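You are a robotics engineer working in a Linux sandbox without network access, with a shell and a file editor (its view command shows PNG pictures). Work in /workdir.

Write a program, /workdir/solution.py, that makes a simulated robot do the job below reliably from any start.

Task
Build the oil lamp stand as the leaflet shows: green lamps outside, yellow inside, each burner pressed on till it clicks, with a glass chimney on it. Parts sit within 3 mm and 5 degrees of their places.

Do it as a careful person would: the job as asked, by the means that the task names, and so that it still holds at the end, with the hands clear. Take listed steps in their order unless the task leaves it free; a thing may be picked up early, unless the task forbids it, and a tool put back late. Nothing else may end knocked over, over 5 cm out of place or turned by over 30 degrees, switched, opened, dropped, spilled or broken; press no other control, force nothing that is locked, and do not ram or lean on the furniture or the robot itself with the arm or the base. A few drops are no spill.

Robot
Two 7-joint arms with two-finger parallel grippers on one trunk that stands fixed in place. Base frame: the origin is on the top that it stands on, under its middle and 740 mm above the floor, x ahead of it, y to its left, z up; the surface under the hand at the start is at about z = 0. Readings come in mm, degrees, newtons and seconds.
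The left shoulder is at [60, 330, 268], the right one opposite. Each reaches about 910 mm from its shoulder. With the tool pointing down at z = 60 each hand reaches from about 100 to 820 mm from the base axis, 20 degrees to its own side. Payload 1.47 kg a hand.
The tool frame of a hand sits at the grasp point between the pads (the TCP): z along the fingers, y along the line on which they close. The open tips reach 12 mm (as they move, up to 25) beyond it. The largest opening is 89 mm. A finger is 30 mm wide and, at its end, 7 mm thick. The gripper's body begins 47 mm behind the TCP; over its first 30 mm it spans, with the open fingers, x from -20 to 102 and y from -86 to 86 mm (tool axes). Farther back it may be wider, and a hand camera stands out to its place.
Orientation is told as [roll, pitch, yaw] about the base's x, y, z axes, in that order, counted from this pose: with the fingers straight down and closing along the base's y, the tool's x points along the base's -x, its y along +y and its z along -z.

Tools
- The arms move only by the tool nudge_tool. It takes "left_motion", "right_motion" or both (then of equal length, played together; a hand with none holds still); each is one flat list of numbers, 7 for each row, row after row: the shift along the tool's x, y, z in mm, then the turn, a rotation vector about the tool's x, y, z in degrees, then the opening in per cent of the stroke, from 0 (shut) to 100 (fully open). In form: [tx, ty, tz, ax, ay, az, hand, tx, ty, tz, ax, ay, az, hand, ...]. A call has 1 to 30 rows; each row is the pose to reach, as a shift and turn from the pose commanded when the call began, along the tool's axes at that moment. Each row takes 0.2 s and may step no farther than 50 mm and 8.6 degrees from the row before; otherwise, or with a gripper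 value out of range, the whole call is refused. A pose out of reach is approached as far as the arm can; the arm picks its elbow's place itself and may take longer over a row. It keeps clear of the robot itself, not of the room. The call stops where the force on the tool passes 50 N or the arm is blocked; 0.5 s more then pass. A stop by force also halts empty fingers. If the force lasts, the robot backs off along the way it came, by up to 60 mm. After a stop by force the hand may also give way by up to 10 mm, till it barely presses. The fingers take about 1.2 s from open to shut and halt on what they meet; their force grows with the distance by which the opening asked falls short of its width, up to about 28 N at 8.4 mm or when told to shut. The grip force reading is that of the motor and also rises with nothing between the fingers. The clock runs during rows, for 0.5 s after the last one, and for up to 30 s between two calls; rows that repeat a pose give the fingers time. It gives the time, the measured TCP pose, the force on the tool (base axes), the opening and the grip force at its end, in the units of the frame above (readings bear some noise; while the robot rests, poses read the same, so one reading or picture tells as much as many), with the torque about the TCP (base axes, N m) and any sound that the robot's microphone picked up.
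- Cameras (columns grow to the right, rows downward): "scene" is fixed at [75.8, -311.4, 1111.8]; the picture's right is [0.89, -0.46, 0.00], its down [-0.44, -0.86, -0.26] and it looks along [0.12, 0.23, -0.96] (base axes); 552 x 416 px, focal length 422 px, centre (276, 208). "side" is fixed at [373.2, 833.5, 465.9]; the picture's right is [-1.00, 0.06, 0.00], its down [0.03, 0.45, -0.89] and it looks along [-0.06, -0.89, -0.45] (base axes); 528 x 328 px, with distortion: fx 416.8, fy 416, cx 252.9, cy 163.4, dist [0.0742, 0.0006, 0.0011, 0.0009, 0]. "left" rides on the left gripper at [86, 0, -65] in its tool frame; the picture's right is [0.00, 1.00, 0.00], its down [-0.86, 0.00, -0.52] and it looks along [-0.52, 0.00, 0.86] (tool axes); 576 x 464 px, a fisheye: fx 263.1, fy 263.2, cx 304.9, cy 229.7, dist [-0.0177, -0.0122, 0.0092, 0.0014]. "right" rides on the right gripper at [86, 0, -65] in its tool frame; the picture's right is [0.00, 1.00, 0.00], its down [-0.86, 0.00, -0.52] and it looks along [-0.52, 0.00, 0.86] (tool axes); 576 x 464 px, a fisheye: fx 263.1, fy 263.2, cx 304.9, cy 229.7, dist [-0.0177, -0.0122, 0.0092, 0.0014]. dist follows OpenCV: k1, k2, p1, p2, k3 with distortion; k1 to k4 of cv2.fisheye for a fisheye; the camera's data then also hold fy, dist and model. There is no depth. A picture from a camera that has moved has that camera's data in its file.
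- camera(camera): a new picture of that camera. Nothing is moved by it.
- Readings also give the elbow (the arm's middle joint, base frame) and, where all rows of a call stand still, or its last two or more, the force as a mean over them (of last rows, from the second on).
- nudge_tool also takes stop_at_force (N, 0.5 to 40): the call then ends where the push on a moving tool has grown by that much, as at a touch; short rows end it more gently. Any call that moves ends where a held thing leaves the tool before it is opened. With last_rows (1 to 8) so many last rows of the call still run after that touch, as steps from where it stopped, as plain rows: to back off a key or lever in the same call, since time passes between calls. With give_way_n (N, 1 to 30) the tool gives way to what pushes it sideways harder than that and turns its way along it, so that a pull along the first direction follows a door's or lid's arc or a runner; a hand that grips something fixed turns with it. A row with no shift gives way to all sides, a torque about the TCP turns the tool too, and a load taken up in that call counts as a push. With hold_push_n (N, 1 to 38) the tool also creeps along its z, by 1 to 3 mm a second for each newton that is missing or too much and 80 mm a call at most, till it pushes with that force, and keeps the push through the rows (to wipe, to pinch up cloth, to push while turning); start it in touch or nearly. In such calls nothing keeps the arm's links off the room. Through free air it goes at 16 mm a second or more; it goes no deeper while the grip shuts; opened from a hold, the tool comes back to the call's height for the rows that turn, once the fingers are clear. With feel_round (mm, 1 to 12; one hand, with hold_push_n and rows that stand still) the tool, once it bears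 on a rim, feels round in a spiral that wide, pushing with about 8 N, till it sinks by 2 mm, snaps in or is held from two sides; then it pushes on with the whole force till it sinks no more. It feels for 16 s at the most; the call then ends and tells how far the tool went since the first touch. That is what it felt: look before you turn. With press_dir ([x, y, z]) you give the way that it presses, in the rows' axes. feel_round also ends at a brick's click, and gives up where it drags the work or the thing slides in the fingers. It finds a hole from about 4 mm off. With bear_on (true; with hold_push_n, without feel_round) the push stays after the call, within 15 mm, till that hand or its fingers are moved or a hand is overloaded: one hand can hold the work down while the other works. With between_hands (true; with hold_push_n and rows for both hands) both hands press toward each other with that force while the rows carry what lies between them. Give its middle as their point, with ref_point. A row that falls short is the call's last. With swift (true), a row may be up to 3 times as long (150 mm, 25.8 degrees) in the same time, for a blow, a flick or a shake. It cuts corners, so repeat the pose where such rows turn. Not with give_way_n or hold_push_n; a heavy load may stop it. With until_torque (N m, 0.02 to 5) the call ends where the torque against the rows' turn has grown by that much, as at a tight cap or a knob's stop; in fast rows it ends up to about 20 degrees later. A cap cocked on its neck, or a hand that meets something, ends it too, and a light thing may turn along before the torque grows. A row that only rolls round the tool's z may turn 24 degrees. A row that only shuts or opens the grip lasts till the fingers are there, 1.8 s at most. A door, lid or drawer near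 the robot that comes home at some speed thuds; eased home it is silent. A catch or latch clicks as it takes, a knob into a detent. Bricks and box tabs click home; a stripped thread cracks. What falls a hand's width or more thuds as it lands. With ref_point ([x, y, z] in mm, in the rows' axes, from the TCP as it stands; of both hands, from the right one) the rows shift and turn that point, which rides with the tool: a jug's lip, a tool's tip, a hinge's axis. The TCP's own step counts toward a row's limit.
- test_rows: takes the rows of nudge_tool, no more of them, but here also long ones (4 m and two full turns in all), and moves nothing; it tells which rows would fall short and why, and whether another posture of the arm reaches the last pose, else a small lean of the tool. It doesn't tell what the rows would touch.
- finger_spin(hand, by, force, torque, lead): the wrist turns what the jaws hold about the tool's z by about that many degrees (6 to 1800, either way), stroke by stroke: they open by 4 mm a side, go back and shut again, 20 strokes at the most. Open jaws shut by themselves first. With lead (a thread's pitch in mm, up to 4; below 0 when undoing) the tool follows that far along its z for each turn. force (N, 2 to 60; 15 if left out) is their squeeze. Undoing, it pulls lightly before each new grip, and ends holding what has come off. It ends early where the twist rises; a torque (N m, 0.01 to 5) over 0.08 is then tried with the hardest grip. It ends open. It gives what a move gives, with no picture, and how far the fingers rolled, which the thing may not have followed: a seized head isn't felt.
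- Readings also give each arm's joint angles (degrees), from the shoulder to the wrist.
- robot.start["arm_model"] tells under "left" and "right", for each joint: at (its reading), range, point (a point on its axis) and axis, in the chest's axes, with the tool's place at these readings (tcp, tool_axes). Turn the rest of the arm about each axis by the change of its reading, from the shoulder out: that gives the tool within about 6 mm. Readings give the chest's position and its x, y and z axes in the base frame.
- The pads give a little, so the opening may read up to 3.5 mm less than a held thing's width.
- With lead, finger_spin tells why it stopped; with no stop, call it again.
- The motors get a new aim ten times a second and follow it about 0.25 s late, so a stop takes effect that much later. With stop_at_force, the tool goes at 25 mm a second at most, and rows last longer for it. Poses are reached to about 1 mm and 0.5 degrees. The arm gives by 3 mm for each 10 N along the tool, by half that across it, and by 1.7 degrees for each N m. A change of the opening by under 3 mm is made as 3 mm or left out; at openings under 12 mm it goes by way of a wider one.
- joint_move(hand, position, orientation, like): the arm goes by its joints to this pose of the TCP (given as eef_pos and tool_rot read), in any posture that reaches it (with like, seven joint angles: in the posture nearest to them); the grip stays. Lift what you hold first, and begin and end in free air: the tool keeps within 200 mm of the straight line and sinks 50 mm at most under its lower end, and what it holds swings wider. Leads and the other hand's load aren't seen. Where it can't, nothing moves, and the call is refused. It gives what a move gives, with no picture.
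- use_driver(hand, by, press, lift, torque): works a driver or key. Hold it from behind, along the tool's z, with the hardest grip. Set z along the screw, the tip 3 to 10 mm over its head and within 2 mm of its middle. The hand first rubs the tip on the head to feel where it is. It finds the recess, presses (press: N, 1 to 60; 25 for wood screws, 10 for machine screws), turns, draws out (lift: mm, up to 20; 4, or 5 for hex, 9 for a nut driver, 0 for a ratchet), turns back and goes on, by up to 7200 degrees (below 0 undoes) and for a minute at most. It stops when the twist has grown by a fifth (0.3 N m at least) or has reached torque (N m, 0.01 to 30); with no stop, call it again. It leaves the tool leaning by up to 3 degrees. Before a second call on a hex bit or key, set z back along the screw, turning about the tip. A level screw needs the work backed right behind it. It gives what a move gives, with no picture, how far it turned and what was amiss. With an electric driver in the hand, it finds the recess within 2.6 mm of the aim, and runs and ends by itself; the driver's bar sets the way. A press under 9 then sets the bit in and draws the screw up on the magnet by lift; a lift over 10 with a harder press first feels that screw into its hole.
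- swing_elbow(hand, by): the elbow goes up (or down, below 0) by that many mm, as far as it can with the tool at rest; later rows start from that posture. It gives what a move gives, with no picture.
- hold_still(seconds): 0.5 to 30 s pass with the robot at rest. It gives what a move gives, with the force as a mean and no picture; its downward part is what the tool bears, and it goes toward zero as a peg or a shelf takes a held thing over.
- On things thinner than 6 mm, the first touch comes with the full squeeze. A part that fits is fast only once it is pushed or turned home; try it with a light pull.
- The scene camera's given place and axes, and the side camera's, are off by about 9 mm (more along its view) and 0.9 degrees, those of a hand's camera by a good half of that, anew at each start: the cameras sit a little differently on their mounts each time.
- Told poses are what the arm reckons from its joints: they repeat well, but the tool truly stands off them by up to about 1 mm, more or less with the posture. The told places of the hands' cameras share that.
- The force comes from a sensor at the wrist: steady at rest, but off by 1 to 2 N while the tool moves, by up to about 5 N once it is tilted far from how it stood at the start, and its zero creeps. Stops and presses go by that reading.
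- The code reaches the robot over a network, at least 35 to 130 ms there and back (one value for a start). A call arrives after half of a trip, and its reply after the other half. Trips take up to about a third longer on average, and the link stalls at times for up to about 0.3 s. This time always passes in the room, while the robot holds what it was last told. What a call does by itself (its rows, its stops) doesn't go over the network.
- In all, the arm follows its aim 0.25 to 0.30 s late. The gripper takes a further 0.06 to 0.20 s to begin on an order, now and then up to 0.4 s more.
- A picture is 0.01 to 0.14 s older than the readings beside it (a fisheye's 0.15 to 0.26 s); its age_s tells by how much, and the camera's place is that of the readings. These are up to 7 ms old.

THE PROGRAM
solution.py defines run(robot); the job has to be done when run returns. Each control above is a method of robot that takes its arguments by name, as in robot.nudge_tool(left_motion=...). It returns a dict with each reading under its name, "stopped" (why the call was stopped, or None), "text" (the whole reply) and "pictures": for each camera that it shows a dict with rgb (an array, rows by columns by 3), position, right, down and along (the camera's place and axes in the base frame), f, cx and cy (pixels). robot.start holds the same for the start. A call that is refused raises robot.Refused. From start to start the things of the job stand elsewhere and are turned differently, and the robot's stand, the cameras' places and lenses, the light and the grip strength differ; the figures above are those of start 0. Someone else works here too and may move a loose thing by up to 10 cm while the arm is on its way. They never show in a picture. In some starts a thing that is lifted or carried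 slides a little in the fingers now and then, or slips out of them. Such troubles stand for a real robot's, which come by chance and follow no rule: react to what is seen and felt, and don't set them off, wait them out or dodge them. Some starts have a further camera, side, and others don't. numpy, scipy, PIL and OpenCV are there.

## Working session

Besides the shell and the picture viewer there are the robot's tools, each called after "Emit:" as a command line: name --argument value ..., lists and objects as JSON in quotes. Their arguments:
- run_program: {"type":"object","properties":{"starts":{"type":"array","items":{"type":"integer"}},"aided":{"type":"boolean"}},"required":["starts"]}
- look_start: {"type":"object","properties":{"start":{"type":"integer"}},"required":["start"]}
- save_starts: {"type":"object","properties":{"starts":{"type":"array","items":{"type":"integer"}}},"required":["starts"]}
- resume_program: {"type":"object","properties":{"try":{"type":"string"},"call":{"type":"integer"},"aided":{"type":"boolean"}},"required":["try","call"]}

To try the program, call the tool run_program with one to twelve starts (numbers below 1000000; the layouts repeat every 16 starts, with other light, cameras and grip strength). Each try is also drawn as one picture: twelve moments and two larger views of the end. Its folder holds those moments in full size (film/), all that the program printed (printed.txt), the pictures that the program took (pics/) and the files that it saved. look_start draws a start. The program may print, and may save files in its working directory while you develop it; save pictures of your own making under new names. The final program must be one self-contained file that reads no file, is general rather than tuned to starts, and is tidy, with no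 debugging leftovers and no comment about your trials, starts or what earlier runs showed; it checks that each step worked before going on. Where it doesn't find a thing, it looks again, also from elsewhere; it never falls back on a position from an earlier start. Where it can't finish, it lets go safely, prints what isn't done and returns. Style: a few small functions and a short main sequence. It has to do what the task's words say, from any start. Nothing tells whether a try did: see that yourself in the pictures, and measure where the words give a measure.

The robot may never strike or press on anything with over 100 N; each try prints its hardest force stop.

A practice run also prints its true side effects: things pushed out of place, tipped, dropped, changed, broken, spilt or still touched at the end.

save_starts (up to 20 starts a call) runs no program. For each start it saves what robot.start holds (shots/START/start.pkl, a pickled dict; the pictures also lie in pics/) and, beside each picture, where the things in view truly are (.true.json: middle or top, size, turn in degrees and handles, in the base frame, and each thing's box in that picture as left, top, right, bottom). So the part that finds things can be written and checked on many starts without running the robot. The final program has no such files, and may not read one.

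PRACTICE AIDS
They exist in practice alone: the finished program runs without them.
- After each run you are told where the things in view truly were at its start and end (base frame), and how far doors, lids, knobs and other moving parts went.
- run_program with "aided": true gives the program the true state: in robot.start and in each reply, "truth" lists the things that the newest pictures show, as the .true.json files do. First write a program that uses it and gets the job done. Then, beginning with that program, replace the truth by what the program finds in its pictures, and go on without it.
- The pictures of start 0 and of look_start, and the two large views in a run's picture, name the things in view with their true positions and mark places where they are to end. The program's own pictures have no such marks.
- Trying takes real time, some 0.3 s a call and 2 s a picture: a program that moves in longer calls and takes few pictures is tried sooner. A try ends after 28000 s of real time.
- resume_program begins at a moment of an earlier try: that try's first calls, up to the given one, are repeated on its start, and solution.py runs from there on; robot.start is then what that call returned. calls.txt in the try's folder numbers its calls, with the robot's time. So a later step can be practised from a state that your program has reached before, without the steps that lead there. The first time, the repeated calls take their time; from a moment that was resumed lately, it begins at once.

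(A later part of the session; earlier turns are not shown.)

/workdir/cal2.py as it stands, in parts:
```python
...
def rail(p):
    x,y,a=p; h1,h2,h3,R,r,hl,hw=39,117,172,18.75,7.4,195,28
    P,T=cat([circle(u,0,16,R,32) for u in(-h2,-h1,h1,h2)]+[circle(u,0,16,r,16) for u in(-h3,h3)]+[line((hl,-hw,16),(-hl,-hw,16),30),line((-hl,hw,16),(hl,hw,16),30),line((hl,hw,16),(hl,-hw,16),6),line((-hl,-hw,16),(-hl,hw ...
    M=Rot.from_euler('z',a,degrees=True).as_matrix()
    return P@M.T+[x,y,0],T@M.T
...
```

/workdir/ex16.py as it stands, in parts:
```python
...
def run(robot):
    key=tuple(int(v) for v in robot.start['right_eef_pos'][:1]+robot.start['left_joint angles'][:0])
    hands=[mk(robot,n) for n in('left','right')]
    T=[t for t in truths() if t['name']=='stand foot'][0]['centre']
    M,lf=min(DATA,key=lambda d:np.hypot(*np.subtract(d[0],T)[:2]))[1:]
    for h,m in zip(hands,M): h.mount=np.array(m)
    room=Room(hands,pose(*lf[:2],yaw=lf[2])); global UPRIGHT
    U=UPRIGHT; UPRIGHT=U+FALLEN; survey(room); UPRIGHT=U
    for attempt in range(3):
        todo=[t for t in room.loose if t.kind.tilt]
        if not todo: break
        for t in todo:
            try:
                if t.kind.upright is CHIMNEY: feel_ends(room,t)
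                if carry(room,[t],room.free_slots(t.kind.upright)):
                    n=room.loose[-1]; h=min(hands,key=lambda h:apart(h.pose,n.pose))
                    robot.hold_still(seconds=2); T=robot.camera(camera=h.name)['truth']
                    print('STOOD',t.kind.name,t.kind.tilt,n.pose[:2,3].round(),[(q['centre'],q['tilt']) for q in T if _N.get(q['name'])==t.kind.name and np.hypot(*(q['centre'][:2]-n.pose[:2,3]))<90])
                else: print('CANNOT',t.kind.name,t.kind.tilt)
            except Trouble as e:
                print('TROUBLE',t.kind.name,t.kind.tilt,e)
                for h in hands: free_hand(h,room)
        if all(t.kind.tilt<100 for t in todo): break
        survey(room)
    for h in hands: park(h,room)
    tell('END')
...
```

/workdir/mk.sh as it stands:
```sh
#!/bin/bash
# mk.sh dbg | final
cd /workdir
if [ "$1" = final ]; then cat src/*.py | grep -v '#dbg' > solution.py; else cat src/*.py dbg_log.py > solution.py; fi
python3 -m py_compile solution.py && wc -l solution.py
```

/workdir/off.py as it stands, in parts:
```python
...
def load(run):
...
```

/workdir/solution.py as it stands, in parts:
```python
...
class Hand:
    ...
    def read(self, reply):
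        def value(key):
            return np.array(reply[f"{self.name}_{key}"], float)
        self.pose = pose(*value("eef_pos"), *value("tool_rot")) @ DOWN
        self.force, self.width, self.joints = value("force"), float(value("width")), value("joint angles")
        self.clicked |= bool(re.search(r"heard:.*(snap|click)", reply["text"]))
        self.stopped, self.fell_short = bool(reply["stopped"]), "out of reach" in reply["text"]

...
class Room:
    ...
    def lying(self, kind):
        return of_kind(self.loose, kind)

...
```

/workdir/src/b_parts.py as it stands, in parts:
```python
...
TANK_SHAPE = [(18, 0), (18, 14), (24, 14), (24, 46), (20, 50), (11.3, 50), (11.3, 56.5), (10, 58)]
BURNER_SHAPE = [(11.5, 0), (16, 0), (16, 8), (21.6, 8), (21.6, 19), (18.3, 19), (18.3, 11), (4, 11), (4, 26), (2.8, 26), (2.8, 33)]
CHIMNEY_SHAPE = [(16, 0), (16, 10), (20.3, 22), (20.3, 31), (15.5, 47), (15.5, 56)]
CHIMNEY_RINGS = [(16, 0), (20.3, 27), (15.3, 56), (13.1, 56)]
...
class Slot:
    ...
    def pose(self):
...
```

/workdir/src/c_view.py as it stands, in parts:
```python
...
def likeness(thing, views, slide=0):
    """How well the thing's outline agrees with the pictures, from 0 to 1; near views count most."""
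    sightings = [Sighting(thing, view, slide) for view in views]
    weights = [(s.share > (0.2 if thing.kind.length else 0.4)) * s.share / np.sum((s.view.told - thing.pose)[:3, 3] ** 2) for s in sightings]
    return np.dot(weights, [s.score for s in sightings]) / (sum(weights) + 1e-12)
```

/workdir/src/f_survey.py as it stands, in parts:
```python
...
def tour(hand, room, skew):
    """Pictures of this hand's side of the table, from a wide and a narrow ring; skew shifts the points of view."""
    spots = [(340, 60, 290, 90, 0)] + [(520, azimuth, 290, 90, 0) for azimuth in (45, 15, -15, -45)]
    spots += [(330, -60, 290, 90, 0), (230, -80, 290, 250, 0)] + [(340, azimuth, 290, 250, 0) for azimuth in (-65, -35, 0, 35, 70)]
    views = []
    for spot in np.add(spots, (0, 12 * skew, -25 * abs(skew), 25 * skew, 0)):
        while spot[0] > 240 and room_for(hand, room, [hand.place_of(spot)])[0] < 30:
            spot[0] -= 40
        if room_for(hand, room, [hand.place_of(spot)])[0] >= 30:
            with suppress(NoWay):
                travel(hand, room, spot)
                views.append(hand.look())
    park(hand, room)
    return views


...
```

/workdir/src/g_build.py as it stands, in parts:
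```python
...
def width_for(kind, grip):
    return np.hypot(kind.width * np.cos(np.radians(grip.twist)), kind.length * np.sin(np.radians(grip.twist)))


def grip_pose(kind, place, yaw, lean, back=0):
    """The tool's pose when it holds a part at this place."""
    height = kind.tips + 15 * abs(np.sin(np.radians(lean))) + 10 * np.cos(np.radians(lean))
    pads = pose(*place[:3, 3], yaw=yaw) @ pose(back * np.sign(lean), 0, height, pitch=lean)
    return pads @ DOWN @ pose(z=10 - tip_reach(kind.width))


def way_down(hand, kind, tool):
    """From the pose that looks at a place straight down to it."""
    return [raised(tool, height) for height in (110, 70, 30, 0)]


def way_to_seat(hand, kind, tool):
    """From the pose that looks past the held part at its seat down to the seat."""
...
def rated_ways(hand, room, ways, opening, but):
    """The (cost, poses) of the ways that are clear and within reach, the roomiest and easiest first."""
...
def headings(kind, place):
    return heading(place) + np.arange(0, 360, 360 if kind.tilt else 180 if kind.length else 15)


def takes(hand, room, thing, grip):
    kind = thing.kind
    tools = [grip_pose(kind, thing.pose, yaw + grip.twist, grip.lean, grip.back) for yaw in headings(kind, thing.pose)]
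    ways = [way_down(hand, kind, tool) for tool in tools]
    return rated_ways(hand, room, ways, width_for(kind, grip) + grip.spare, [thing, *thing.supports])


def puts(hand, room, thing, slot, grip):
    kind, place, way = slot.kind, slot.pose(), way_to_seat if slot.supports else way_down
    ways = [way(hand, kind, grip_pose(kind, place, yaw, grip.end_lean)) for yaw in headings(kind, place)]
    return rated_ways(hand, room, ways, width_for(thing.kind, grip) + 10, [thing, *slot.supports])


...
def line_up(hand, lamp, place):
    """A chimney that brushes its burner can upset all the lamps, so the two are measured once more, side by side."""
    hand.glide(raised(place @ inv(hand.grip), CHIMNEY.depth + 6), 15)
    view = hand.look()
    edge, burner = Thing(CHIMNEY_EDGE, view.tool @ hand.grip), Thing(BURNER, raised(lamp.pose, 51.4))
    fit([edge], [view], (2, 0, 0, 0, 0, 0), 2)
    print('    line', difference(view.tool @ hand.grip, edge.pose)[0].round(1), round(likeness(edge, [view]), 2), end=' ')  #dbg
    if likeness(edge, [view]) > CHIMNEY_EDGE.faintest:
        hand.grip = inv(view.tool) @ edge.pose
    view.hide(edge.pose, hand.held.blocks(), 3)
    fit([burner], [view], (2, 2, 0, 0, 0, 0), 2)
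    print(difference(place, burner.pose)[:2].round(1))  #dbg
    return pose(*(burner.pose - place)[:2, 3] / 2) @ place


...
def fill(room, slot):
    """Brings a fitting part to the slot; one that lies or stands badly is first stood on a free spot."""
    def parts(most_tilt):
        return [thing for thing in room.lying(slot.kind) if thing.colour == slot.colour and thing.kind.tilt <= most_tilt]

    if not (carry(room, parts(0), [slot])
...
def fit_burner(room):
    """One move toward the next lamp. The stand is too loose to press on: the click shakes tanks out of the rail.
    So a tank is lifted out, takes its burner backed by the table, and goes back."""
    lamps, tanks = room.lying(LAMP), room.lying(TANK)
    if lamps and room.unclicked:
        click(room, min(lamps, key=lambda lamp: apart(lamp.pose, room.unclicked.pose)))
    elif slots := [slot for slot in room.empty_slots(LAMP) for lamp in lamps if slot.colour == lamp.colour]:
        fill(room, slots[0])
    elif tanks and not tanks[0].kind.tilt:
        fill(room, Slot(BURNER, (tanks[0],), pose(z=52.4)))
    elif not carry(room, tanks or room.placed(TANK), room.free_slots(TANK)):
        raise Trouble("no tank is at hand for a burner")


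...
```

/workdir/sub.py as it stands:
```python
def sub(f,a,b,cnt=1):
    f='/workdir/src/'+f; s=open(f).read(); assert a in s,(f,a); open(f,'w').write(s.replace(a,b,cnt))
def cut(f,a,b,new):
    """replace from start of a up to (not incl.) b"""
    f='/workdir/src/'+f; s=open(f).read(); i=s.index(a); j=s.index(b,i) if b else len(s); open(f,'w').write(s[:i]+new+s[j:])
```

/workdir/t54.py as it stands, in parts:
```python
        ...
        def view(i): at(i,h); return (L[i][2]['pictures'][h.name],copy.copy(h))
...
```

```bash
cd /workdir && python3 - <<'E'
from sub import *
sub('g_build.py','''    """One move toward the next lamp. The stand is too loose to press on: the click shakes tanks out of the rail.
    So a tank is lifted out, takes its burner backed by the table, and goes back."""''','''    """One move toward the next lamp. The stand's joints are loose and a burner needs a firm push,
    so a tank is lifted out of the rail, takes its burner backed by the table, and goes back."""''')
sub('g_build.py','''"""A chimney that brushes its burner can upset all the lamps, so the two are measured once more, side by side."""''','''"""A chimney has little play in its burner, so the two are measured once more, side by side."""''')
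E
./mk.sh final; awk 'length>120{print FILENAME": "FNR": "length}' solution.py; python3 -m pyflakes solution.py 2>&1 | head; python3 -m pycodestyle --max-line-length=120 solution.py 2>&1 | head; grep -n "print(" solution.py; grep -n "open(\|import " solution.py; python3 - <<'E'
import ast,re
s=open('/workdir/solution.py').read(); t=ast.parse(s)
names=[n.name for n in ast.walk(t) if isinstance(n,(ast.FunctionDef,ast.ClassDef))]
for n in t.body:
    if isinstance(n,ast.Assign):
        for x in ast.walk(n.targets[0]):
            if isinstance(x,ast.Name): names.append(x.id)
print([n for n in names if len(re.findall(r'\b'+n+r'\b',s))<2])
L=sorted(((n.end_lineno-n.lineno+1,n.name) for n in ast.walk(t) if isinstance(n,ast.FunctionDef)),reverse=True)[:8]; print(L)
# unused locals
for f in ast.walk(t):
    if isinstance(f,ast.FunctionDef):
        st={x.id for x in ast.walk(f) if isinstance(x,ast.Name) and isinstance(x.ctx,ast.Store)}|{a.arg for a in f.args.args}
        ld={x.id for x in ast.walk(f) if isinstance(x,ast.Name) and isinstance(x.ctx,ast.Load)}
        u=st-ld-{'_','self'}
        if u: print(f.name,u)
print(re.findall(r'\n{4,}',s), [i for i,l in enumerate(s.split('\n')) if l!=l.rstrip()])
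E
```

```text
1303 solution.py
solution.py: 162: 131
solution.py: 391: 141
solution.py: 809: 131
solution.py: 1207: 121
python3.13: No module named pyflakes
python3.13: No module named pycodestyle
1295:                return print("The stand is built.")
1298:            print(f"Looking again: {trouble}.")
1303:    print("Not in place:", ", ".join(not_done(room)) or "nothing, but the last look is lacking")
5:import itertools
6:import re
7:from collections import namedtuple
8:from contextlib import suppress
10:import cv2
11:import numpy as np
12:from scipy import ndimage
13:from scipy.spatial.transform import Rotation
['run']
[(31, 'fit'), (21, 'turned'), (20, 'take'), (19, 'survey'), (19, 'run'), (19, 'put'), (18, 'route'), (18, '__init__')]
way_down {'kind', 'hand'}
[] []
```

```bash
cd /workdir && python3 - <<'E'
from sub import *
sub('b_parts.py','''BURNER_SHAPE = [(11.5, 0), (16, 0), (16, 8), (21.6, 8), (21.6, 19), (18.3, 19), (18.3, 11), (4, 11), (4, 26), (2.8, 26), (2.8, 33)]''','''BURNER_SHAPE = [(11.5, 0), (16, 0), (16, 8), (21.6, 8), (21.6, 19), (18.3, 19), (18.3, 11), (4, 11), (4, 26),
                (2.8, 26), (2.8, 33)]''')
sub('c_view.py','''    weights = [(s.share > (0.2 if thing.kind.length else 0.4)) * s.share / np.sum((s.view.told - thing.pose)[:3, 3] ** 2) for s in sightings]
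''','''    least = 0.2 if thing.kind.length else 0.4
    weights = [(s.share > least) * s.share / np.sum((s.view.told - thing.pose)[:3, 3] ** 2) for s in sightings]
''')
sub('f_survey.py','''    spots += [(330, -60, 290, 90, 0), (230, -80, 290, 250, 0)] + [(340, azimuth, 290, 250, 0) for azimuth in (-65, -35, 0, 35, 70)]
''','''    spots += [(330, -60, 290, 90, 0), (230, -80, 290, 250, 0)]
    spots += [(340, azimuth, 290, 250, 0) for azimuth in (-65, -35, 0, 35, 70)]
''')
sub('g_build.py','''    def parts(most_tilt):
        return [thing for thing in room.lying(slot.kind) if thing.colour == slot.colour and thing.kind.tilt <= most_tilt]
''','''    def parts(tilt):
        return [thing for thing in room.lying(slot.kind) if thing.colour == slot.colour and thing.kind.tilt <= tilt]
''')
sub('g_build.py','def way_down(hand, kind, tool):','def way_down(tool):')
sub('g_build.py','''    ways = [way_down(hand, kind, tool) for tool in tools]
    return rated_ways(hand, room, ways, width_for(kind, grip) + grip.spare, [thing, *thing.supports])''','''    return rated_ways(hand, room, map(way_down, tools), width_for(kind, grip) + grip.spare, [thing, *thing.supports])''')
sub('g_build.py','''    kind, place, way = slot.kind, slot.pose(), way_to_seat if slot.supports else way_down
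    ways = [way(hand, kind, grip_pose(kind, place, yaw, grip.end_lean)) for yaw in headings(kind, place)]
''','''    kind, place = slot.kind, slot.pose()
    tools = [grip_pose(kind, place, yaw, grip.end_lean) for yaw in headings(kind, place)]
    ways = [way_to_seat(hand, kind, tool) if slot.supports else way_down(tool) for tool in tools]
''')
E
./mk.sh final; awk 'length>120{print FILENAME": "FNR": "length}' solution.py; time python3 t42.py "[0,3,9,10]"
```

```text
1306 solution.py
0 ok 17 
3 ok 19 
9 ok 19 
10 ok 18 
real	1m16.218s
user	1m12.994s
sys	0m0.290s
```

Emit:
run_program --starts '[128,129,130,131,132,137]'

```text
start 128: the program ran to its end; ended at 2941 s after 1894 calls; force stops 0; side effects: pelita burner1 on the floor; pelita tank2 on the floor; pelita glass3 broken; picture: runs/070_start128/film.png
truly, at the start (base frame, mm): stand foot middle [448.0, -87.0, 30.0], turned -68.0 degrees; bamboo post middle [349.0, 397.0, 44.0], turned 100.0 degrees; bamboo post middle [279.0, -325.0, 44.0], turned -121.0 degrees; bamboo rail middle [277.0, 26.0, 8.0], turned -91.0 degrees; lamp tank middle [151.0, -477.0, 29.0], turned 70.0 degrees; lamp chimney middle [255.0, -426.0, 28.0], turned -115.0 degrees; lamp tank middle [145.0, 249.0, 29.0], turned -102.0 degrees; lamp chimney middle [507.0, 205.0, 28.0], turned 27.0 degrees; lamp tank middle [431.0, -421.0, 29.0], turned 63.0 degrees; lamp chimney middle [119.0, 109.0, 28.0], turned -103.0 degrees; lamp tank middle [201.0, 378.0, 29.0], turned -53.0 degrees; lamp chimney middle [155.0, -369.0, 28.0], turned 138.0 degrees; wick burner middle [412.0, 226.0, 17.0], turned -140.0 degrees; wick burner middle [246.0, -217.0, 17.0], turned 60.0 degrees; wick burner middle [314.0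, 280.0, 17.0], turned 124.0 degrees; wick burner middle [298.0, -549.0, 17.0], turned 24.0 degrees
truly, at the end (base frame, mm): 
Looking again: the tank is not in the left hand.
Looking again: the chimney is not where it was.
Looking again: the lamp is not where it was.
Looking again: no lamp stands ready for its place.
Looking again: no lamp stands ready for its place.
Looking again: no tank is at hand for a burner.
Looking again: no tank is at hand for a burner.
Looking again: no tank is at hand for a burner.
Looking again: no tank is at hand for a burner.
Looking again: no tank is at hand for a burner.
Looking again: no tank is at hand for a burner.
Looking again: no tank is at hand for a burner.
Not in place: 1 of 4 lamps, 4 of 4 chimneys

start 129: the program ran to its end; ended at 1900 s after 1287 calls; force stops 0; side effects: none; picture: runs/070_start129/film.png
truly, at the start (base frame, mm): stand foot middle [386.0, -16.0, 30.0], turned -84.0 degrees; bamboo post middle [516.0, -48.0, 44.0], turned -122.0 degrees; bamboo post middle [138.0, -432.0, 44.0], turned -83.0 degrees; bamboo rail middle [189.0, 12.0, 8.0], turned -99.0 degrees; lamp tank middle [255.0, -300.0, 29.0], turned 76.0 degrees; lamp chimney middle [164.0, -250.0, 28.0], turned -127.0 degrees; lamp tank middle [200.0, 272.0, 29.0], turned -16.0 degrees; lamp chimney middle [361.0, 413.0, 28.0], turned -175.0 degrees; lamp tank middle [324.0, -377.0, 29.0], turned -164.0 degrees; lamp chimney middle [497.0, 135.0, 28.0], turned -103.0 degrees; lamp tank middle [396.0, 319.0, 29.0], turned -171.0 degrees; lamp chimney middle [556.0, -298.0, 28.0], turned 75.0 degrees; wick burner middle [524.0, 22.0, 17.0], turned 87.0 degrees; wick burner middle [519.0, -157.0, 17.0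], turned 169.0 degrees; wick burner middle [260.0, 368.0, 17.0], turned 154.0 degrees; wick burner middle [441.0, -332.0, 17.0], turned 130.0 degrees
truly, at the end (base frame, mm): stand foot middle [386.0, -16.0, 30.0], turned -84.0 degrees; bamboo post middle [403.0, -188.0, 72.0], turned 177.0 degrees; bamboo post middle [369.0, 155.0, 72.0], turned 96.0 degrees; bamboo rail middle [386.0, -16.0, 98.0], turned -84.0 degrees; lamp tank middle [398.0, -132.0, 121.0], turned 60.0 degrees; lamp chimney middle [389.0, -55.0, 181.0], turned 97.0 degrees; lamp tank middle [382.0, 23.0, 121.0], turned -93.0 degrees; lamp chimney middle [374.0, 101.0, 181.0], turned 141.0 degrees; lamp tank middle [389.0, -55.0, 121.0], turned -149.0 degrees; lamp chimney middle [381.0, 23.0, 181.0], turned -177.0 degrees; lamp tank middle [374.0, 101.0, 121.0], turned 171.0 degrees; lamp chimney middle [397.0, -132.0, 181.0], turned 105.0 degrees; wick burner middle [382.0, 23.0, 160.0], turned 118.0 degrees; wick burner middle [389.0, -55.0, 160.0], turned -52.0 degrees; wick burner middle [374.0, 101.0, 160.0], turned 93.0 degrees; wick burner middle [398.0, -132.0, 160.0], turned -111.0 degrees
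Looking again: the left hand was held up on its way.
Looking again: the left hand was held up on its way.
Looking again: no post stands ready for its place.
Looking again: the right hand was held up on its way.
The stand is built.

start 130: the program ran to its end; ended at 1751 s after 1219 calls; force stops 0; side effects: none; picture: runs/070_start130/film.png
truly, at the start (base frame, mm): stand foot middle [431.0, 32.0, 30.0], turned -84.0 degrees; bamboo post middle [547.0, 433.0, 44.0], turned -10.0 degrees; bamboo post middle [279.0, -121.0, 44.0], turned -63.0 degrees; bamboo rail middle [294.0, 127.0, 8.0], turned -91.0 degrees; lamp tank middle [515.0, -316.0, 29.0], turned -111.0 degrees; lamp chimney middle [494.0, -221.0, 28.0], turned -84.0 degrees; lamp tank middle [470.0, 293.0, 29.0], turned 141.0 degrees; lamp chimney middle [211.0, 380.0, 28.0], turned 91.0 degrees; lamp tank middle [176.0, -24.0, 29.0], turned -24.0 degrees; lamp chimney middle [122.0, 170.0, 28.0], turned -67.0 degrees; lamp tank middle [389.0, 600.0, 29.0], turned 157.0 degrees; lamp chimney middle [86.0, -224.0, 28.0], turned 108.0 degrees; wick burner middle [474.0, 489.0, 17.0], turned -154.0 degrees; wick burner middle [175.0, -404.0, 17.0], turned -90.0 degrees; wick burner middle [345.0, 441.0, 17.0], turned -158.0 degrees; wick burner middle [99.0, -121.0, 17.0], turned 43.0 degrees
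truly, at the end (base frame, mm): stand foot middle [431.0, 32.0, 30.0], turned -84.0 degrees; bamboo post middle [413.0, 203.0, 72.0], turned -41.0 degrees; bamboo post middle [448.0, -139.0, 72.0], turned -76.0 degrees; bamboo rail middle [431.0, 33.0, 98.0], turned -84.0 degrees; lamp tank middle [443.0, -83.0, 121.0], turned -82.0 degrees; lamp chimney middle [436.0, -6.0, 181.0], turned 80.0 degrees; lamp tank middle [427.0, 72.0, 121.0], turned -9.0 degrees; lamp chimney middle [420.0, 150.0, 181.0], turned -15.0 degrees; lamp tank middle [435.0, -6.0, 121.0], turned -39.0 degrees; lamp chimney middle [427.0, 72.0, 181.0], turned -62.0 degrees; lamp tank middle [419.0, 150.0, 121.0], turned 99.0 degrees; lamp chimney middle [443.0, -84.0, 181.0], turned -26.0 degrees; wick burner middle [419.0, 150.0, 160.0], turned 166.0 degrees; wick burner middle [435.0, -6.0, 160.0], turned 122.0 degrees; wick burner middle [443.0, -83.0, 160.0], turned -44.0 degrees; wick burner middle [427.0, 72.0, 160.0], turned 140.0 degrees
Looking again: the burner is not in the left hand.
Looking again: the left hand was held up on its way.
Looking again: no burner stands ready for its place.
The stand is built.

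start 131: the program ran to its end; ended at 1380 s after 976 calls; force stops 0; side effects: none; picture: runs/070_start131/film.png
truly, at the start (base frame, mm): stand foot middle [417.0, -248.0, 30.0], turned -91.0 degrees; bamboo post middle [285.0, -110.0, 44.0], turned -117.0 degrees; bamboo post middle [411.0, -617.0, 44.0], turned 17.0 degrees; bamboo rail middle [192.0, -264.0, 8.0], turned -89.0 degrees; lamp tank middle [228.0, -509.0, 29.0], turned -117.0 degrees; lamp chimney middle [115.0, -462.0, 28.0], turned 149.0 degrees; lamp tank middle [413.0, 163.0, 29.0], turned -88.0 degrees; lamp chimney middle [559.0, 54.0, 28.0], turned 123.0 degrees; lamp tank middle [425.0, -523.0, 29.0], turned 102.0 degrees; lamp chimney middle [324.0, 191.0, 28.0], turned -7.0 degrees; lamp tank middle [536.0, -69.0, 29.0], turned -158.0 degrees; lamp chimney middle [155.0, -601.0, 28.0], turned 83.0 degrees; wick burner middle [208.0, 27.0, 17.0], turned -67.0 degrees; wick burner middle [351.0, -506.0, 17.0], turned -121.0 degrees; wick burner middle [185.0, 100.0, 17.0], turned 107.0 degrees; wick burner middle [511.0, -282.0, 17.0], turned 88.0 degrees
truly, at the end (base frame, mm): stand foot middle [417.0, -248.0, 30.0], turned -91.0 degrees; bamboo post middle [419.0, -76.0, 72.0], turned -132.0 degrees; bamboo post middle [415.0, -420.0, 72.0], turned 36.0 degrees; bamboo rail middle [416.0, -247.0, 98.0], turned -91.0 degrees; lamp tank middle [414.0, -363.0, 121.0], turned -123.0 degrees; lamp chimney middle [415.0, -286.0, 181.0], turned 103.0 degrees; lamp tank middle [416.0, -207.0, 121.0], turned -110.0 degrees; lamp chimney middle [416.0, -208.0, 181.0], turned 108.0 degrees; lamp tank middle [415.0, -285.0, 121.0], turned -132.0 degrees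; lamp chimney middle [416.0, -130.0, 181.0], turned -21.0 degrees; lamp tank middle [417.0, -130.0, 121.0], turned 156.0 degrees; lamp chimney middle [414.0, -363.0, 181.0], turned 157.0 degrees; wick burner middle [416.0, -207.0, 160.0], turned 89.0 degrees; wick burner middle [414.0, -363.0, 160.0], turned -106.0 degrees; wick burner middle [417.0, -130.0, 160.0], turned 76.0 degrees; wick burner middle [415.0, -285.0, 160.0], turned 7.0 degrees
Looking again: the tank is not in the right hand.
The stand is built.

start 132: the program ran to its end; ended at 1243 s after 876 calls; force stops 0; side effects: none; picture: runs/070_start132/film.png
truly, at the start (base frame, mm): stand foot middle [426.0, 74.0, 30.0], turned 69.0 degrees; bamboo post middle [771.0, 498.0, 44.0], turned 89.0 degrees; bamboo post middle [312.0, -233.0, 44.0], turned 20.0 degrees; bamboo rail middle [319.0, 239.0, 8.0], turned -131.0 degrees; lamp tank middle [29.0, -104.0, 29.0], turned -165.0 degrees; lamp chimney middle [103.0, 107.0, 28.0], turned -113.0 degrees; lamp tank middle [708.0, 202.0, 29.0], turned 21.0 degrees; lamp chimney middle [592.0, 314.0, 28.0], turned -161.0 degrees; lamp tank middle [-42.0, -154.0, 29.0], turned 46.0 degrees; lamp chimney middle [479.0, 426.0, 28.0], turned 34.0 degrees; lamp tank middle [623.0, 436.0, 29.0], turned 147.0 degrees; lamp chimney middle [134.0, 29.0, 28.0], turned -13.0 degrees; wick burner middle [430.0, 517.0, 17.0], turned 21.0 degrees; wick burner middle [226.0, -204.0, 17.0], turned -31.0 degrees; wick burner middle [178.0, 274.0, 17.0], turned 101.0 degrees; wick burner middle [196.0, -288.0, 17.0], turned -54.0 degrees
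truly, at the end (base frame, mm): stand foot middle [426.0, 74.0, 30.0], turned 69.0 degrees; bamboo post middle [487.0, 234.0, 72.0], turned 58.0 degrees; bamboo post middle [365.0, -87.0, 72.0], turned 50.0 degrees; bamboo rail middle [426.0, 73.0, 98.0], turned -111.0 degrees; lamp tank middle [385.0, -36.0, 121.0], turned 28.0 degrees; lamp chimney middle [412.0, 37.0, 181.0], turned -142.0 degrees; lamp tank middle [440.0, 110.0, 121.0], turned -25.0 degrees; lamp chimney middle [441.0, 110.0, 181.0], turned 169.0 degrees; lamp tank middle [412.0, 38.0, 121.0], turned -58.0 degrees; lamp chimney middle [468.0, 183.0, 181.0], turned 4.0 degrees; lamp tank middle [467.0, 183.0, 121.0], turned 103.0 degrees; lamp chimney middle [385.0, -36.0, 181.0], turned 47.0 degrees; wick burner middle [467.0, 183.0, 160.0], turned -30.0 degrees; wick burner middle [412.0, 38.0, 160.0], turned 15.0 degrees; wick burner middle [440.0, 110.0, 160.0], turned 28.0 degrees; wick burner middle [385.0, -36.0, 160.0], turned 75.0 degrees
The stand is built.

start 137: the program ran to its end; ended at 1258 s after 863 calls; force stops 0; side effects: none; picture: runs/070_start137/film.png
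truly, at the start (base frame, mm): stand foot middle [399.0, -63.0, 30.0], turned -92.0 degrees; bamboo post middle [532.0, -36.0, 44.0], turned 126.0 degrees; bamboo post middle [509.0, -456.0, 44.0], turned -96.0 degrees; bamboo rail middle [293.0, -68.0, 8.0], turned -88.0 degrees; lamp tank middle [439.0, -359.0, 29.0], turned -25.0 degrees; lamp chimney middle [539.0, -229.0, 28.0], turned -15.0 degrees; lamp tank middle [397.0, 361.0, 29.0], turned -61.0 degrees; lamp chimney middle [496.0, 280.0, 28.0], turned -39.0 degrees; lamp tank middle [186.0, -342.0, 29.0], turned -80.0 degrees; lamp chimney middle [239.0, 204.0, 28.0], turned -79.0 degrees; lamp tank middle [207.0, 27.0, 29.0], turned -118.0 degrees; lamp chimney middle [287.0, -331.0, 28.0], turned 18.0 degrees; wick burner middle [342.0, 450.0, 17.0], turned 16.0 degrees; wick burner middle [84.0, -172.0, 17.0], turned 78.0 degrees; wick burner middle [355.0, 221.0, 17.0], turned 64.0 degrees; wick burner middle [225.0, -566.0, 17.0], turned -77.0 degrees
truly, at the end (base frame, mm): stand foot middle [399.0, -63.0, 30.0], turned -92.0 degrees; bamboo post middle [405.0, 108.0, 72.0], turned 125.0 degrees; bamboo post middle [393.0, -235.0, 72.0], turned -67.0 degrees; bamboo rail middle [399.0, -63.0, 98.0], turned -92.0 degrees; lamp tank middle [395.0, -180.0, 121.0], turned 5.0 degrees; lamp chimney middle [397.0, -103.0, 181.0], turned 31.0 degrees; lamp tank middle [400.0, -24.0, 121.0], turned -106.0 degrees; lamp chimney middle [403.0, 55.0, 181.0], turned -69.0 degrees; lamp tank middle [397.0, -103.0, 121.0], turned -125.0 degrees; lamp chimney middle [400.0, -24.0, 181.0], turned -79.0 degrees; lamp tank middle [403.0, 54.0, 121.0], turned -76.0 degrees; lamp chimney middle [395.0, -180.0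, 181.0], turned 33.0 degrees; wick burner middle [403.0, 54.0, 160.0], turned -30.0 degrees; wick burner middle [397.0, -103.0, 160.0], turned 171.0 degrees; wick burner middle [400.0, -24.0, 160.0], turned 61.0 degrees; wick burner middle [395.0, -180.0, 160.0], turned 88.0 degrees
The stand is built.
```

```bash
cd /workdir; ls runs/070_start128 runs/070_start128/film; ls runs/070_start128/pics | wc -l; head -5 runs/070_start128/calls.txt | cut -c1-250; wc -l runs/070_start128/calls.txt; grep -v "^[0-9 ]*[a-z_]* *(" runs/070_start128/calls.txt | head -3 | cut -c1-200
```

```text
runs/070_start128:
calls.txt
film
film.png
pics
printed.txt
solution.py

runs/070_start128/film:
00_0s.png
01_47s.png
02_151s.png
03_243s.png
04_380s.png
05_742s.png
06_914s.png
07_1251s.png
08_1572s.png
09_1965s.png
10_2698s.png
11_2941s.png
754
1 1.5 s nudge_tool
2 3.5 s joint_move
3 5.3 s joint_move
4 7.0 s nudge_tool
5 9.0 s joint_move
1893 runs/070_start128/calls.txt
1 1.5 s nudge_tool
2 3.5 s joint_move
3 5.3 s joint_move
```

View /workdir/runs/070_start128/film.png

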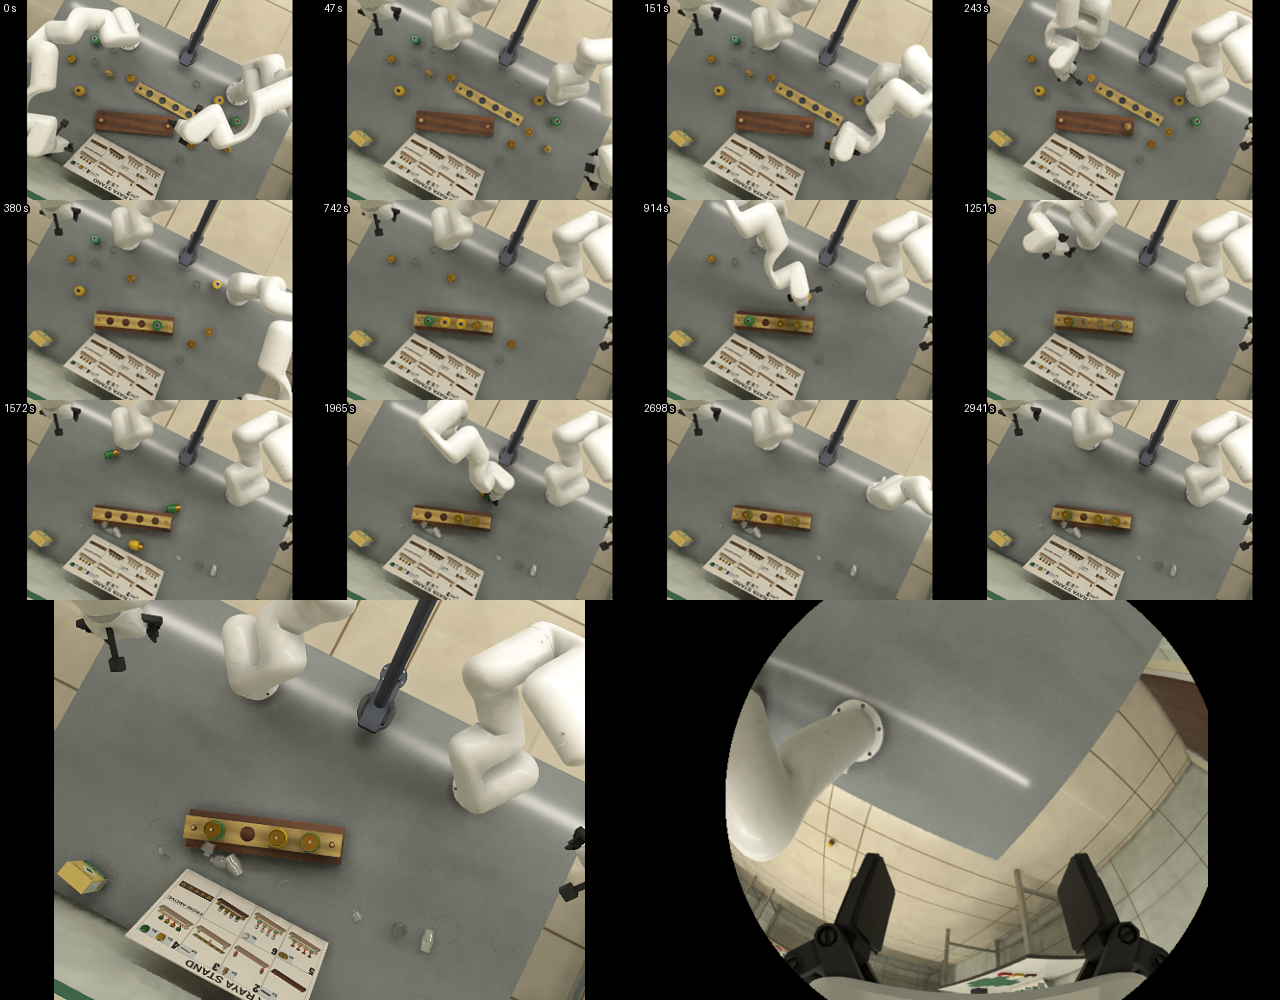

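```bash
cd /workdir && awk '$2>1140 && $2<1300' runs/070_start128/calls.txt | tr '\n' ';' | sed 's/ s / /g; s/nudge_tool/n/g; s/joint_move/j/g; s/hold_still/h/g'; echo; ls runs/070_start128/pics | grep png | sed -n 150,200p | tr '\n' ' '; cat runs/070_start128/pics/$(ls runs/070_start128/pics | grep json | sed -n 160p) | tr -d ' \n'
```

```text
747 1141.8 n;748 1141.9 test_rows;749 1142.7 n;750 1143.8 h;751 1144.0 camera;752 1144.9 n;753 1146.1 n;754 1149.8 n;755 1151.7 n;756 1153.8 n;757 1155.5 n;758 1157.0 j;759 1157.0 test_rows;760 1158.2 h;761 1158.3 camera;762 1159.6 n;763 1161.5 n;764 1162.6 h;765 1162.7 camera;766 1163.8 n;767 1166.2 n;768 1167.5 n;769 1169.5 n;770 1170.6 h;771 1170.7 camera;772 1174.0 j;773 1175.8 n;774 1175.9 test_rows;775 1176.7 n;776 1177.8 h;777 1177.9 camera;778 1178.8 n;779 1180.3 n;780 1184.0 n;781 1185.4 n;782 1187.4 n;783 1189.2 n;784 1191.9 j;785 1192.0 test_rows;786 1193.1 h;787 1193.2 camera;788 1195.4 n;789 1197.2 n;790 1198.3 h;791 1198.5 camera;792 1199.6 n;793 1202.0 n;794 1203.3 n;795 1205.3 n;796 1206.4 h;797 1206.5 camera;798 1208.7 n;799 1211.2 j;800 1213.2 j;801 1214.8 j;802 1216.9 n;803 1217.0 test_rows;804 1217.8 n;805 1218.9 h;806 1219.0 camera;807 1219.9 n;808 1221.1 n;809 1224.8 n;810 1226.8 n;811 1228.8 n;812 1230.5 n;813 1232.3 j;814 1232.4 test_rows;815 1233.5 h;816 1233.6 camera;817 1235.0 n;818 1236.8 n;819 1237.9 h;820 1238.0 camera;821 1239.2 n;822 1241.6 n;823 1242.8 n;824 1244.9 n;825 1245.9 h;826 1246.0 camera;827 1249.0 j;828 1251.0 n;829 1251.1 test_rows;830 1252.0 n;831 1253.0 h;832 1253.1 camera;833 1254.0 n;834 1255.3 n;835 1258.9 n;836 1260.9 n;837 1263.0 n;838 1264.9 n;839 1267.4 j;840 1267.5 test_rows;841 1268.6 h;842 1268.7 camera;843 1270.9 n;844 1272.7 n;845 1273.8 h;846 1273.9 camera;847 1275.0 n;848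 1277.5 n;849 1279.0 n;850 1281.1 n;851 1282.2 h;852 1282.3 camera;853 1284.3 n;854 1285.2 n;855 1286.4 n;856 1287.3 n;857 1288.6 n;858 1290.8 j;859 1293.0 j;860 1294.5 j;861 1295.9 n;862 1297.0 h;863 1297.1 camera;864 1298.7 j;865 1299.8 h;866 1299.9 camera;
1575_left.png 1578_left.png 157_left.png 1581_left.png 1584_left.png 1587_left.png 1590_left.png 1593_left.png 1596_left.png 1599_left.png 1605_right.png 1608_right.png 1611_right.png 1614_right.png 1617_right.png 1620_right.png 1623_right.png 1626_right.png 1629_right.png 1632_right.png 1635_right.png 1646_left.png 1649_left.png 1652_left.png 1655_left.png 1658_left.png 165_left.png 1661_left.png 1664_left.png 1667_left.png 1670_left.png 1673_left.png 1676_left.png 1679_left.png 1685_right.png 1688_right.png 1691_right.png 1694_right.png 1697_right.png 1700_right.png 1703_right.png 1706_right.png 1709_right.png 1712_right.png 1715_right.png 1718_right.png 1729_left.png 1732_left.png 1735_left.png 1738_left.png 1741_left.png {"position":[321.8,-502.9,330.6],"right":[0.9226,-0.3859,0.0021],"down":[-0.3315,-0.7896,0.5163],"along":[-0.1975,-0.4771,-0.8564],"f":263.1,"cx":304.9,"cy":229.7,"fy":263.2,"dist":[-0.0177,-0.0122,0.0092,0.0014],"model":"fisheye","age_s":0.236}
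```

```bash
cd /workdir && ls runs/070_start128/pics | grep -E "^(7[6-9]|8[0-5])[0-9]_" | grep png | tr '\n' ' '; python3 - <<'E'
import cv2,numpy as np,glob
ims=[]
for n in (820,826,832,842,846,852):
    f=[g for k in (n,n+1,n-1) for g in glob.glob(f'runs/070_start128/pics/{k:03d}_*.png')][0]; print(f)
    im=cv2.imread(f)[60:464,60:560]; cv2.putText(im,str(n),(5,20),0,.7,(0,0,255),2); ims.append(im)
cv2.imwrite('v/a.png',np.vstack([np.hstack(ims[:3]),np.hstack(ims[3:])]))
E
```

```text
778_right.png 788_right.png 797_right.png 807_left.png 817_left.png 821_left.png 827_left.png 833_left.png 844_left.png 848_left.png 854_left.png runs/070_start128/pics/821_left.png
runs/070_start128/pics/827_left.png
runs/070_start128/pics/833_left.pngTraceback (most recent call last):
  File "<stdin>", line 4, in <module>
IndexError: list index out of range
```

View /workdir/v/a.png

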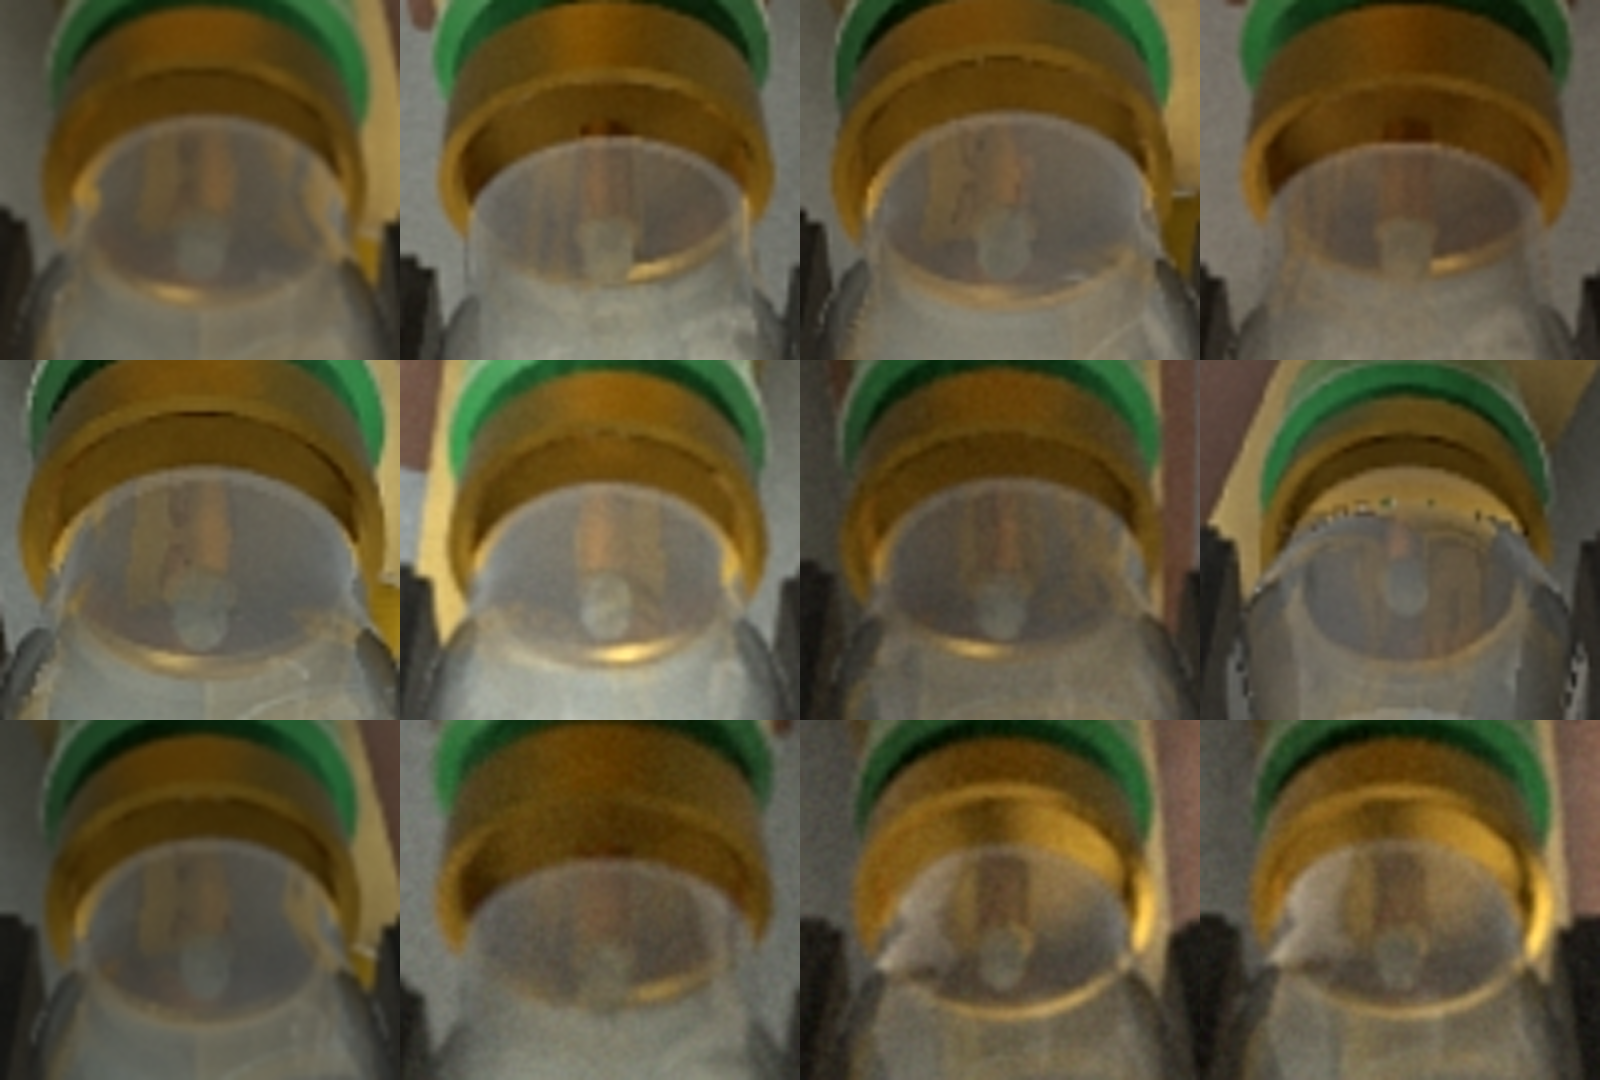

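```bash
cd /workdir && python3 - <<'E'
import cv2,numpy as np,glob
ims=[]
for n in (821,827,833,844,848,854):
    f=glob.glob(f'runs/070_start128/pics/{n:03d}_*.png')[0]
    im=cv2.imread(f)[60:464,60:560].copy(); cv2.putText(im,str(n),(5,20),0,.7,(0,0,255),2); ims.append(im)
cv2.imwrite('v/b.png',np.vstack([np.hstack(ims[:3]),np.hstack(ims[3:])]))
E
for n in 821 827 833 844 848 854; do cat runs/070_start128/pics/${n}_*.json | tr -d ' \n' | cut -c1-130; echo; done
```

```text
{"position":[401.6,-63.9,269.1],"right":[-1.0,0.0005,-0.0073],"down":[-0.0033,0.855,0.5187],"along":[0.0065,0.5187,-0.855],"f":263

{"position":[401.7,-63.7,356.3],"right":[-1.0,0.0002,0.0012],"down":[0.0007,0.8566,0.516],"along":[-0.0009,0.516,-0.8566],"f":263.

{"position":[32.0,109.5,211.6],"right":[0.0015,1.0,0.002],"down":[0.8579,-0.0023,0.5137],"along":[0.5137,0.0009,-0.8579],"f":263.1

{"position":[431.0,-96.9,336.3],"right":[-1.0,0.0018,-0.0014],"down":[0.0009,0.8544,0.5195],"along":[0.0021,0.5195,-0.8544],"f":26

{"position":[432.8,-135.8,270.1],"right":[-1.0,0.0012,0.002],"down":[0.002,0.8591,0.5118],"along":[-0.0011,0.5119,-0.8591],"f":263

{"position":[432.0,-135.4,356.8],"right":[-1.0,0.0006,0.0028],"down":[0.0019,0.8586,0.5128],"along":[-0.0021,0.5128,-0.8586],"f":2
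```

View /workdir/v/b.png

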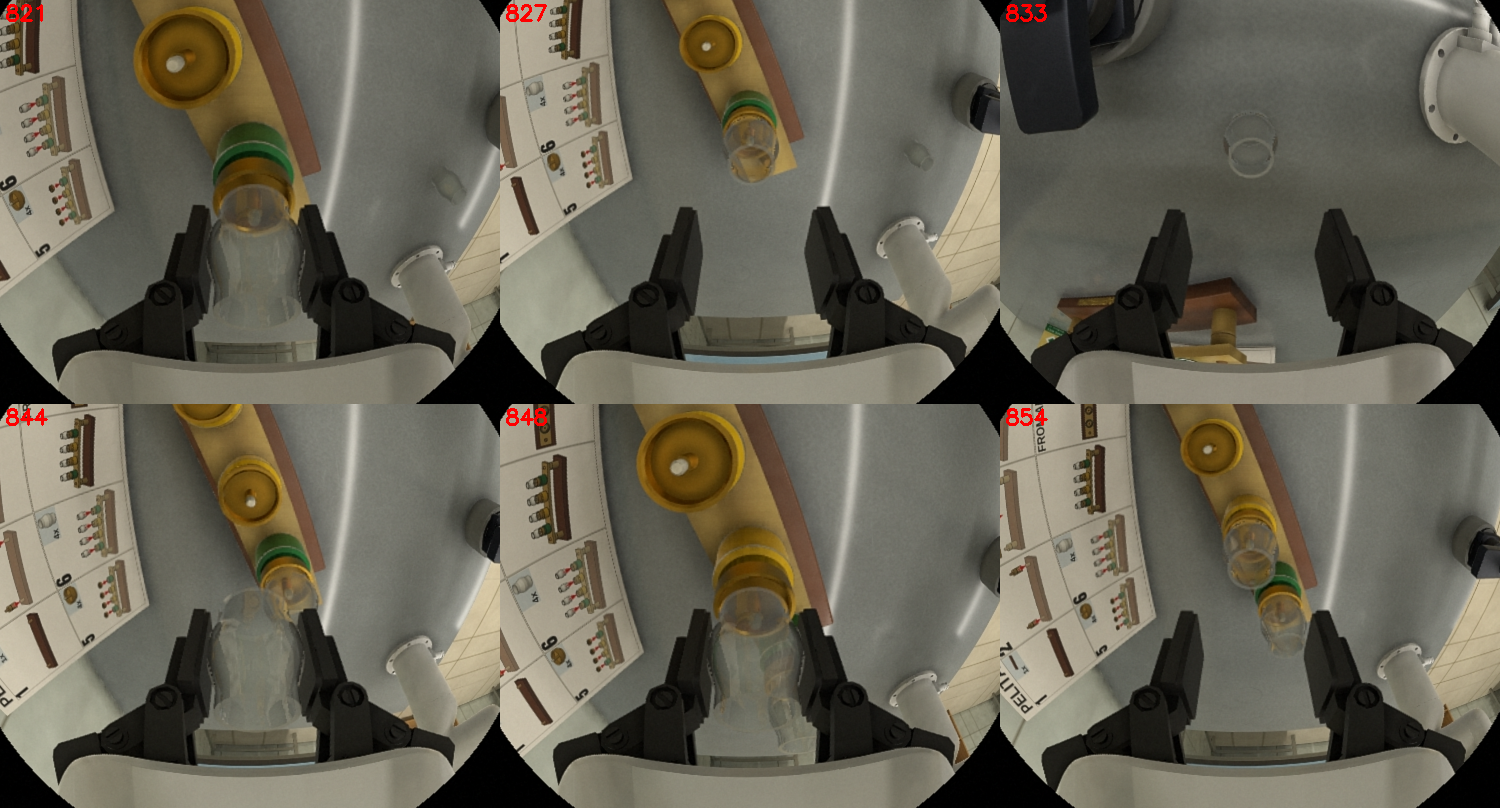

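```bash
cd /workdir && python3 - <<'E'
import cv2,numpy as np,glob,re,json
F=sorted(glob.glob('runs/070_start128/pics/*.png'),key=lambda f:int(re.search(r'/(\d+)_',f)[1]))
F=[f for f in F if 854<int(re.search(r'/(\d+)_',f)[1])][:9]
ims=[]
for f in F:
    j=json.load(open(f[:-3]+'json')); print(f[-14:],j['position'],j['right'],j['along'])
    im=cv2.imread(f)[60:464,60:560].copy(); cv2.putText(im,f.split('/')[-1],(5,20),0,.7,(0,0,255),2); ims.append(im)
cv2.imwrite('v/b.png',np.vstack([np.hstack(ims[i:i+3]) for i in (0,3,6)]))
E
```

```text
Traceback (most recent call last):
  File "<stdin>", line 8, in <module>
ValueError: need at least one array to concatenate
```

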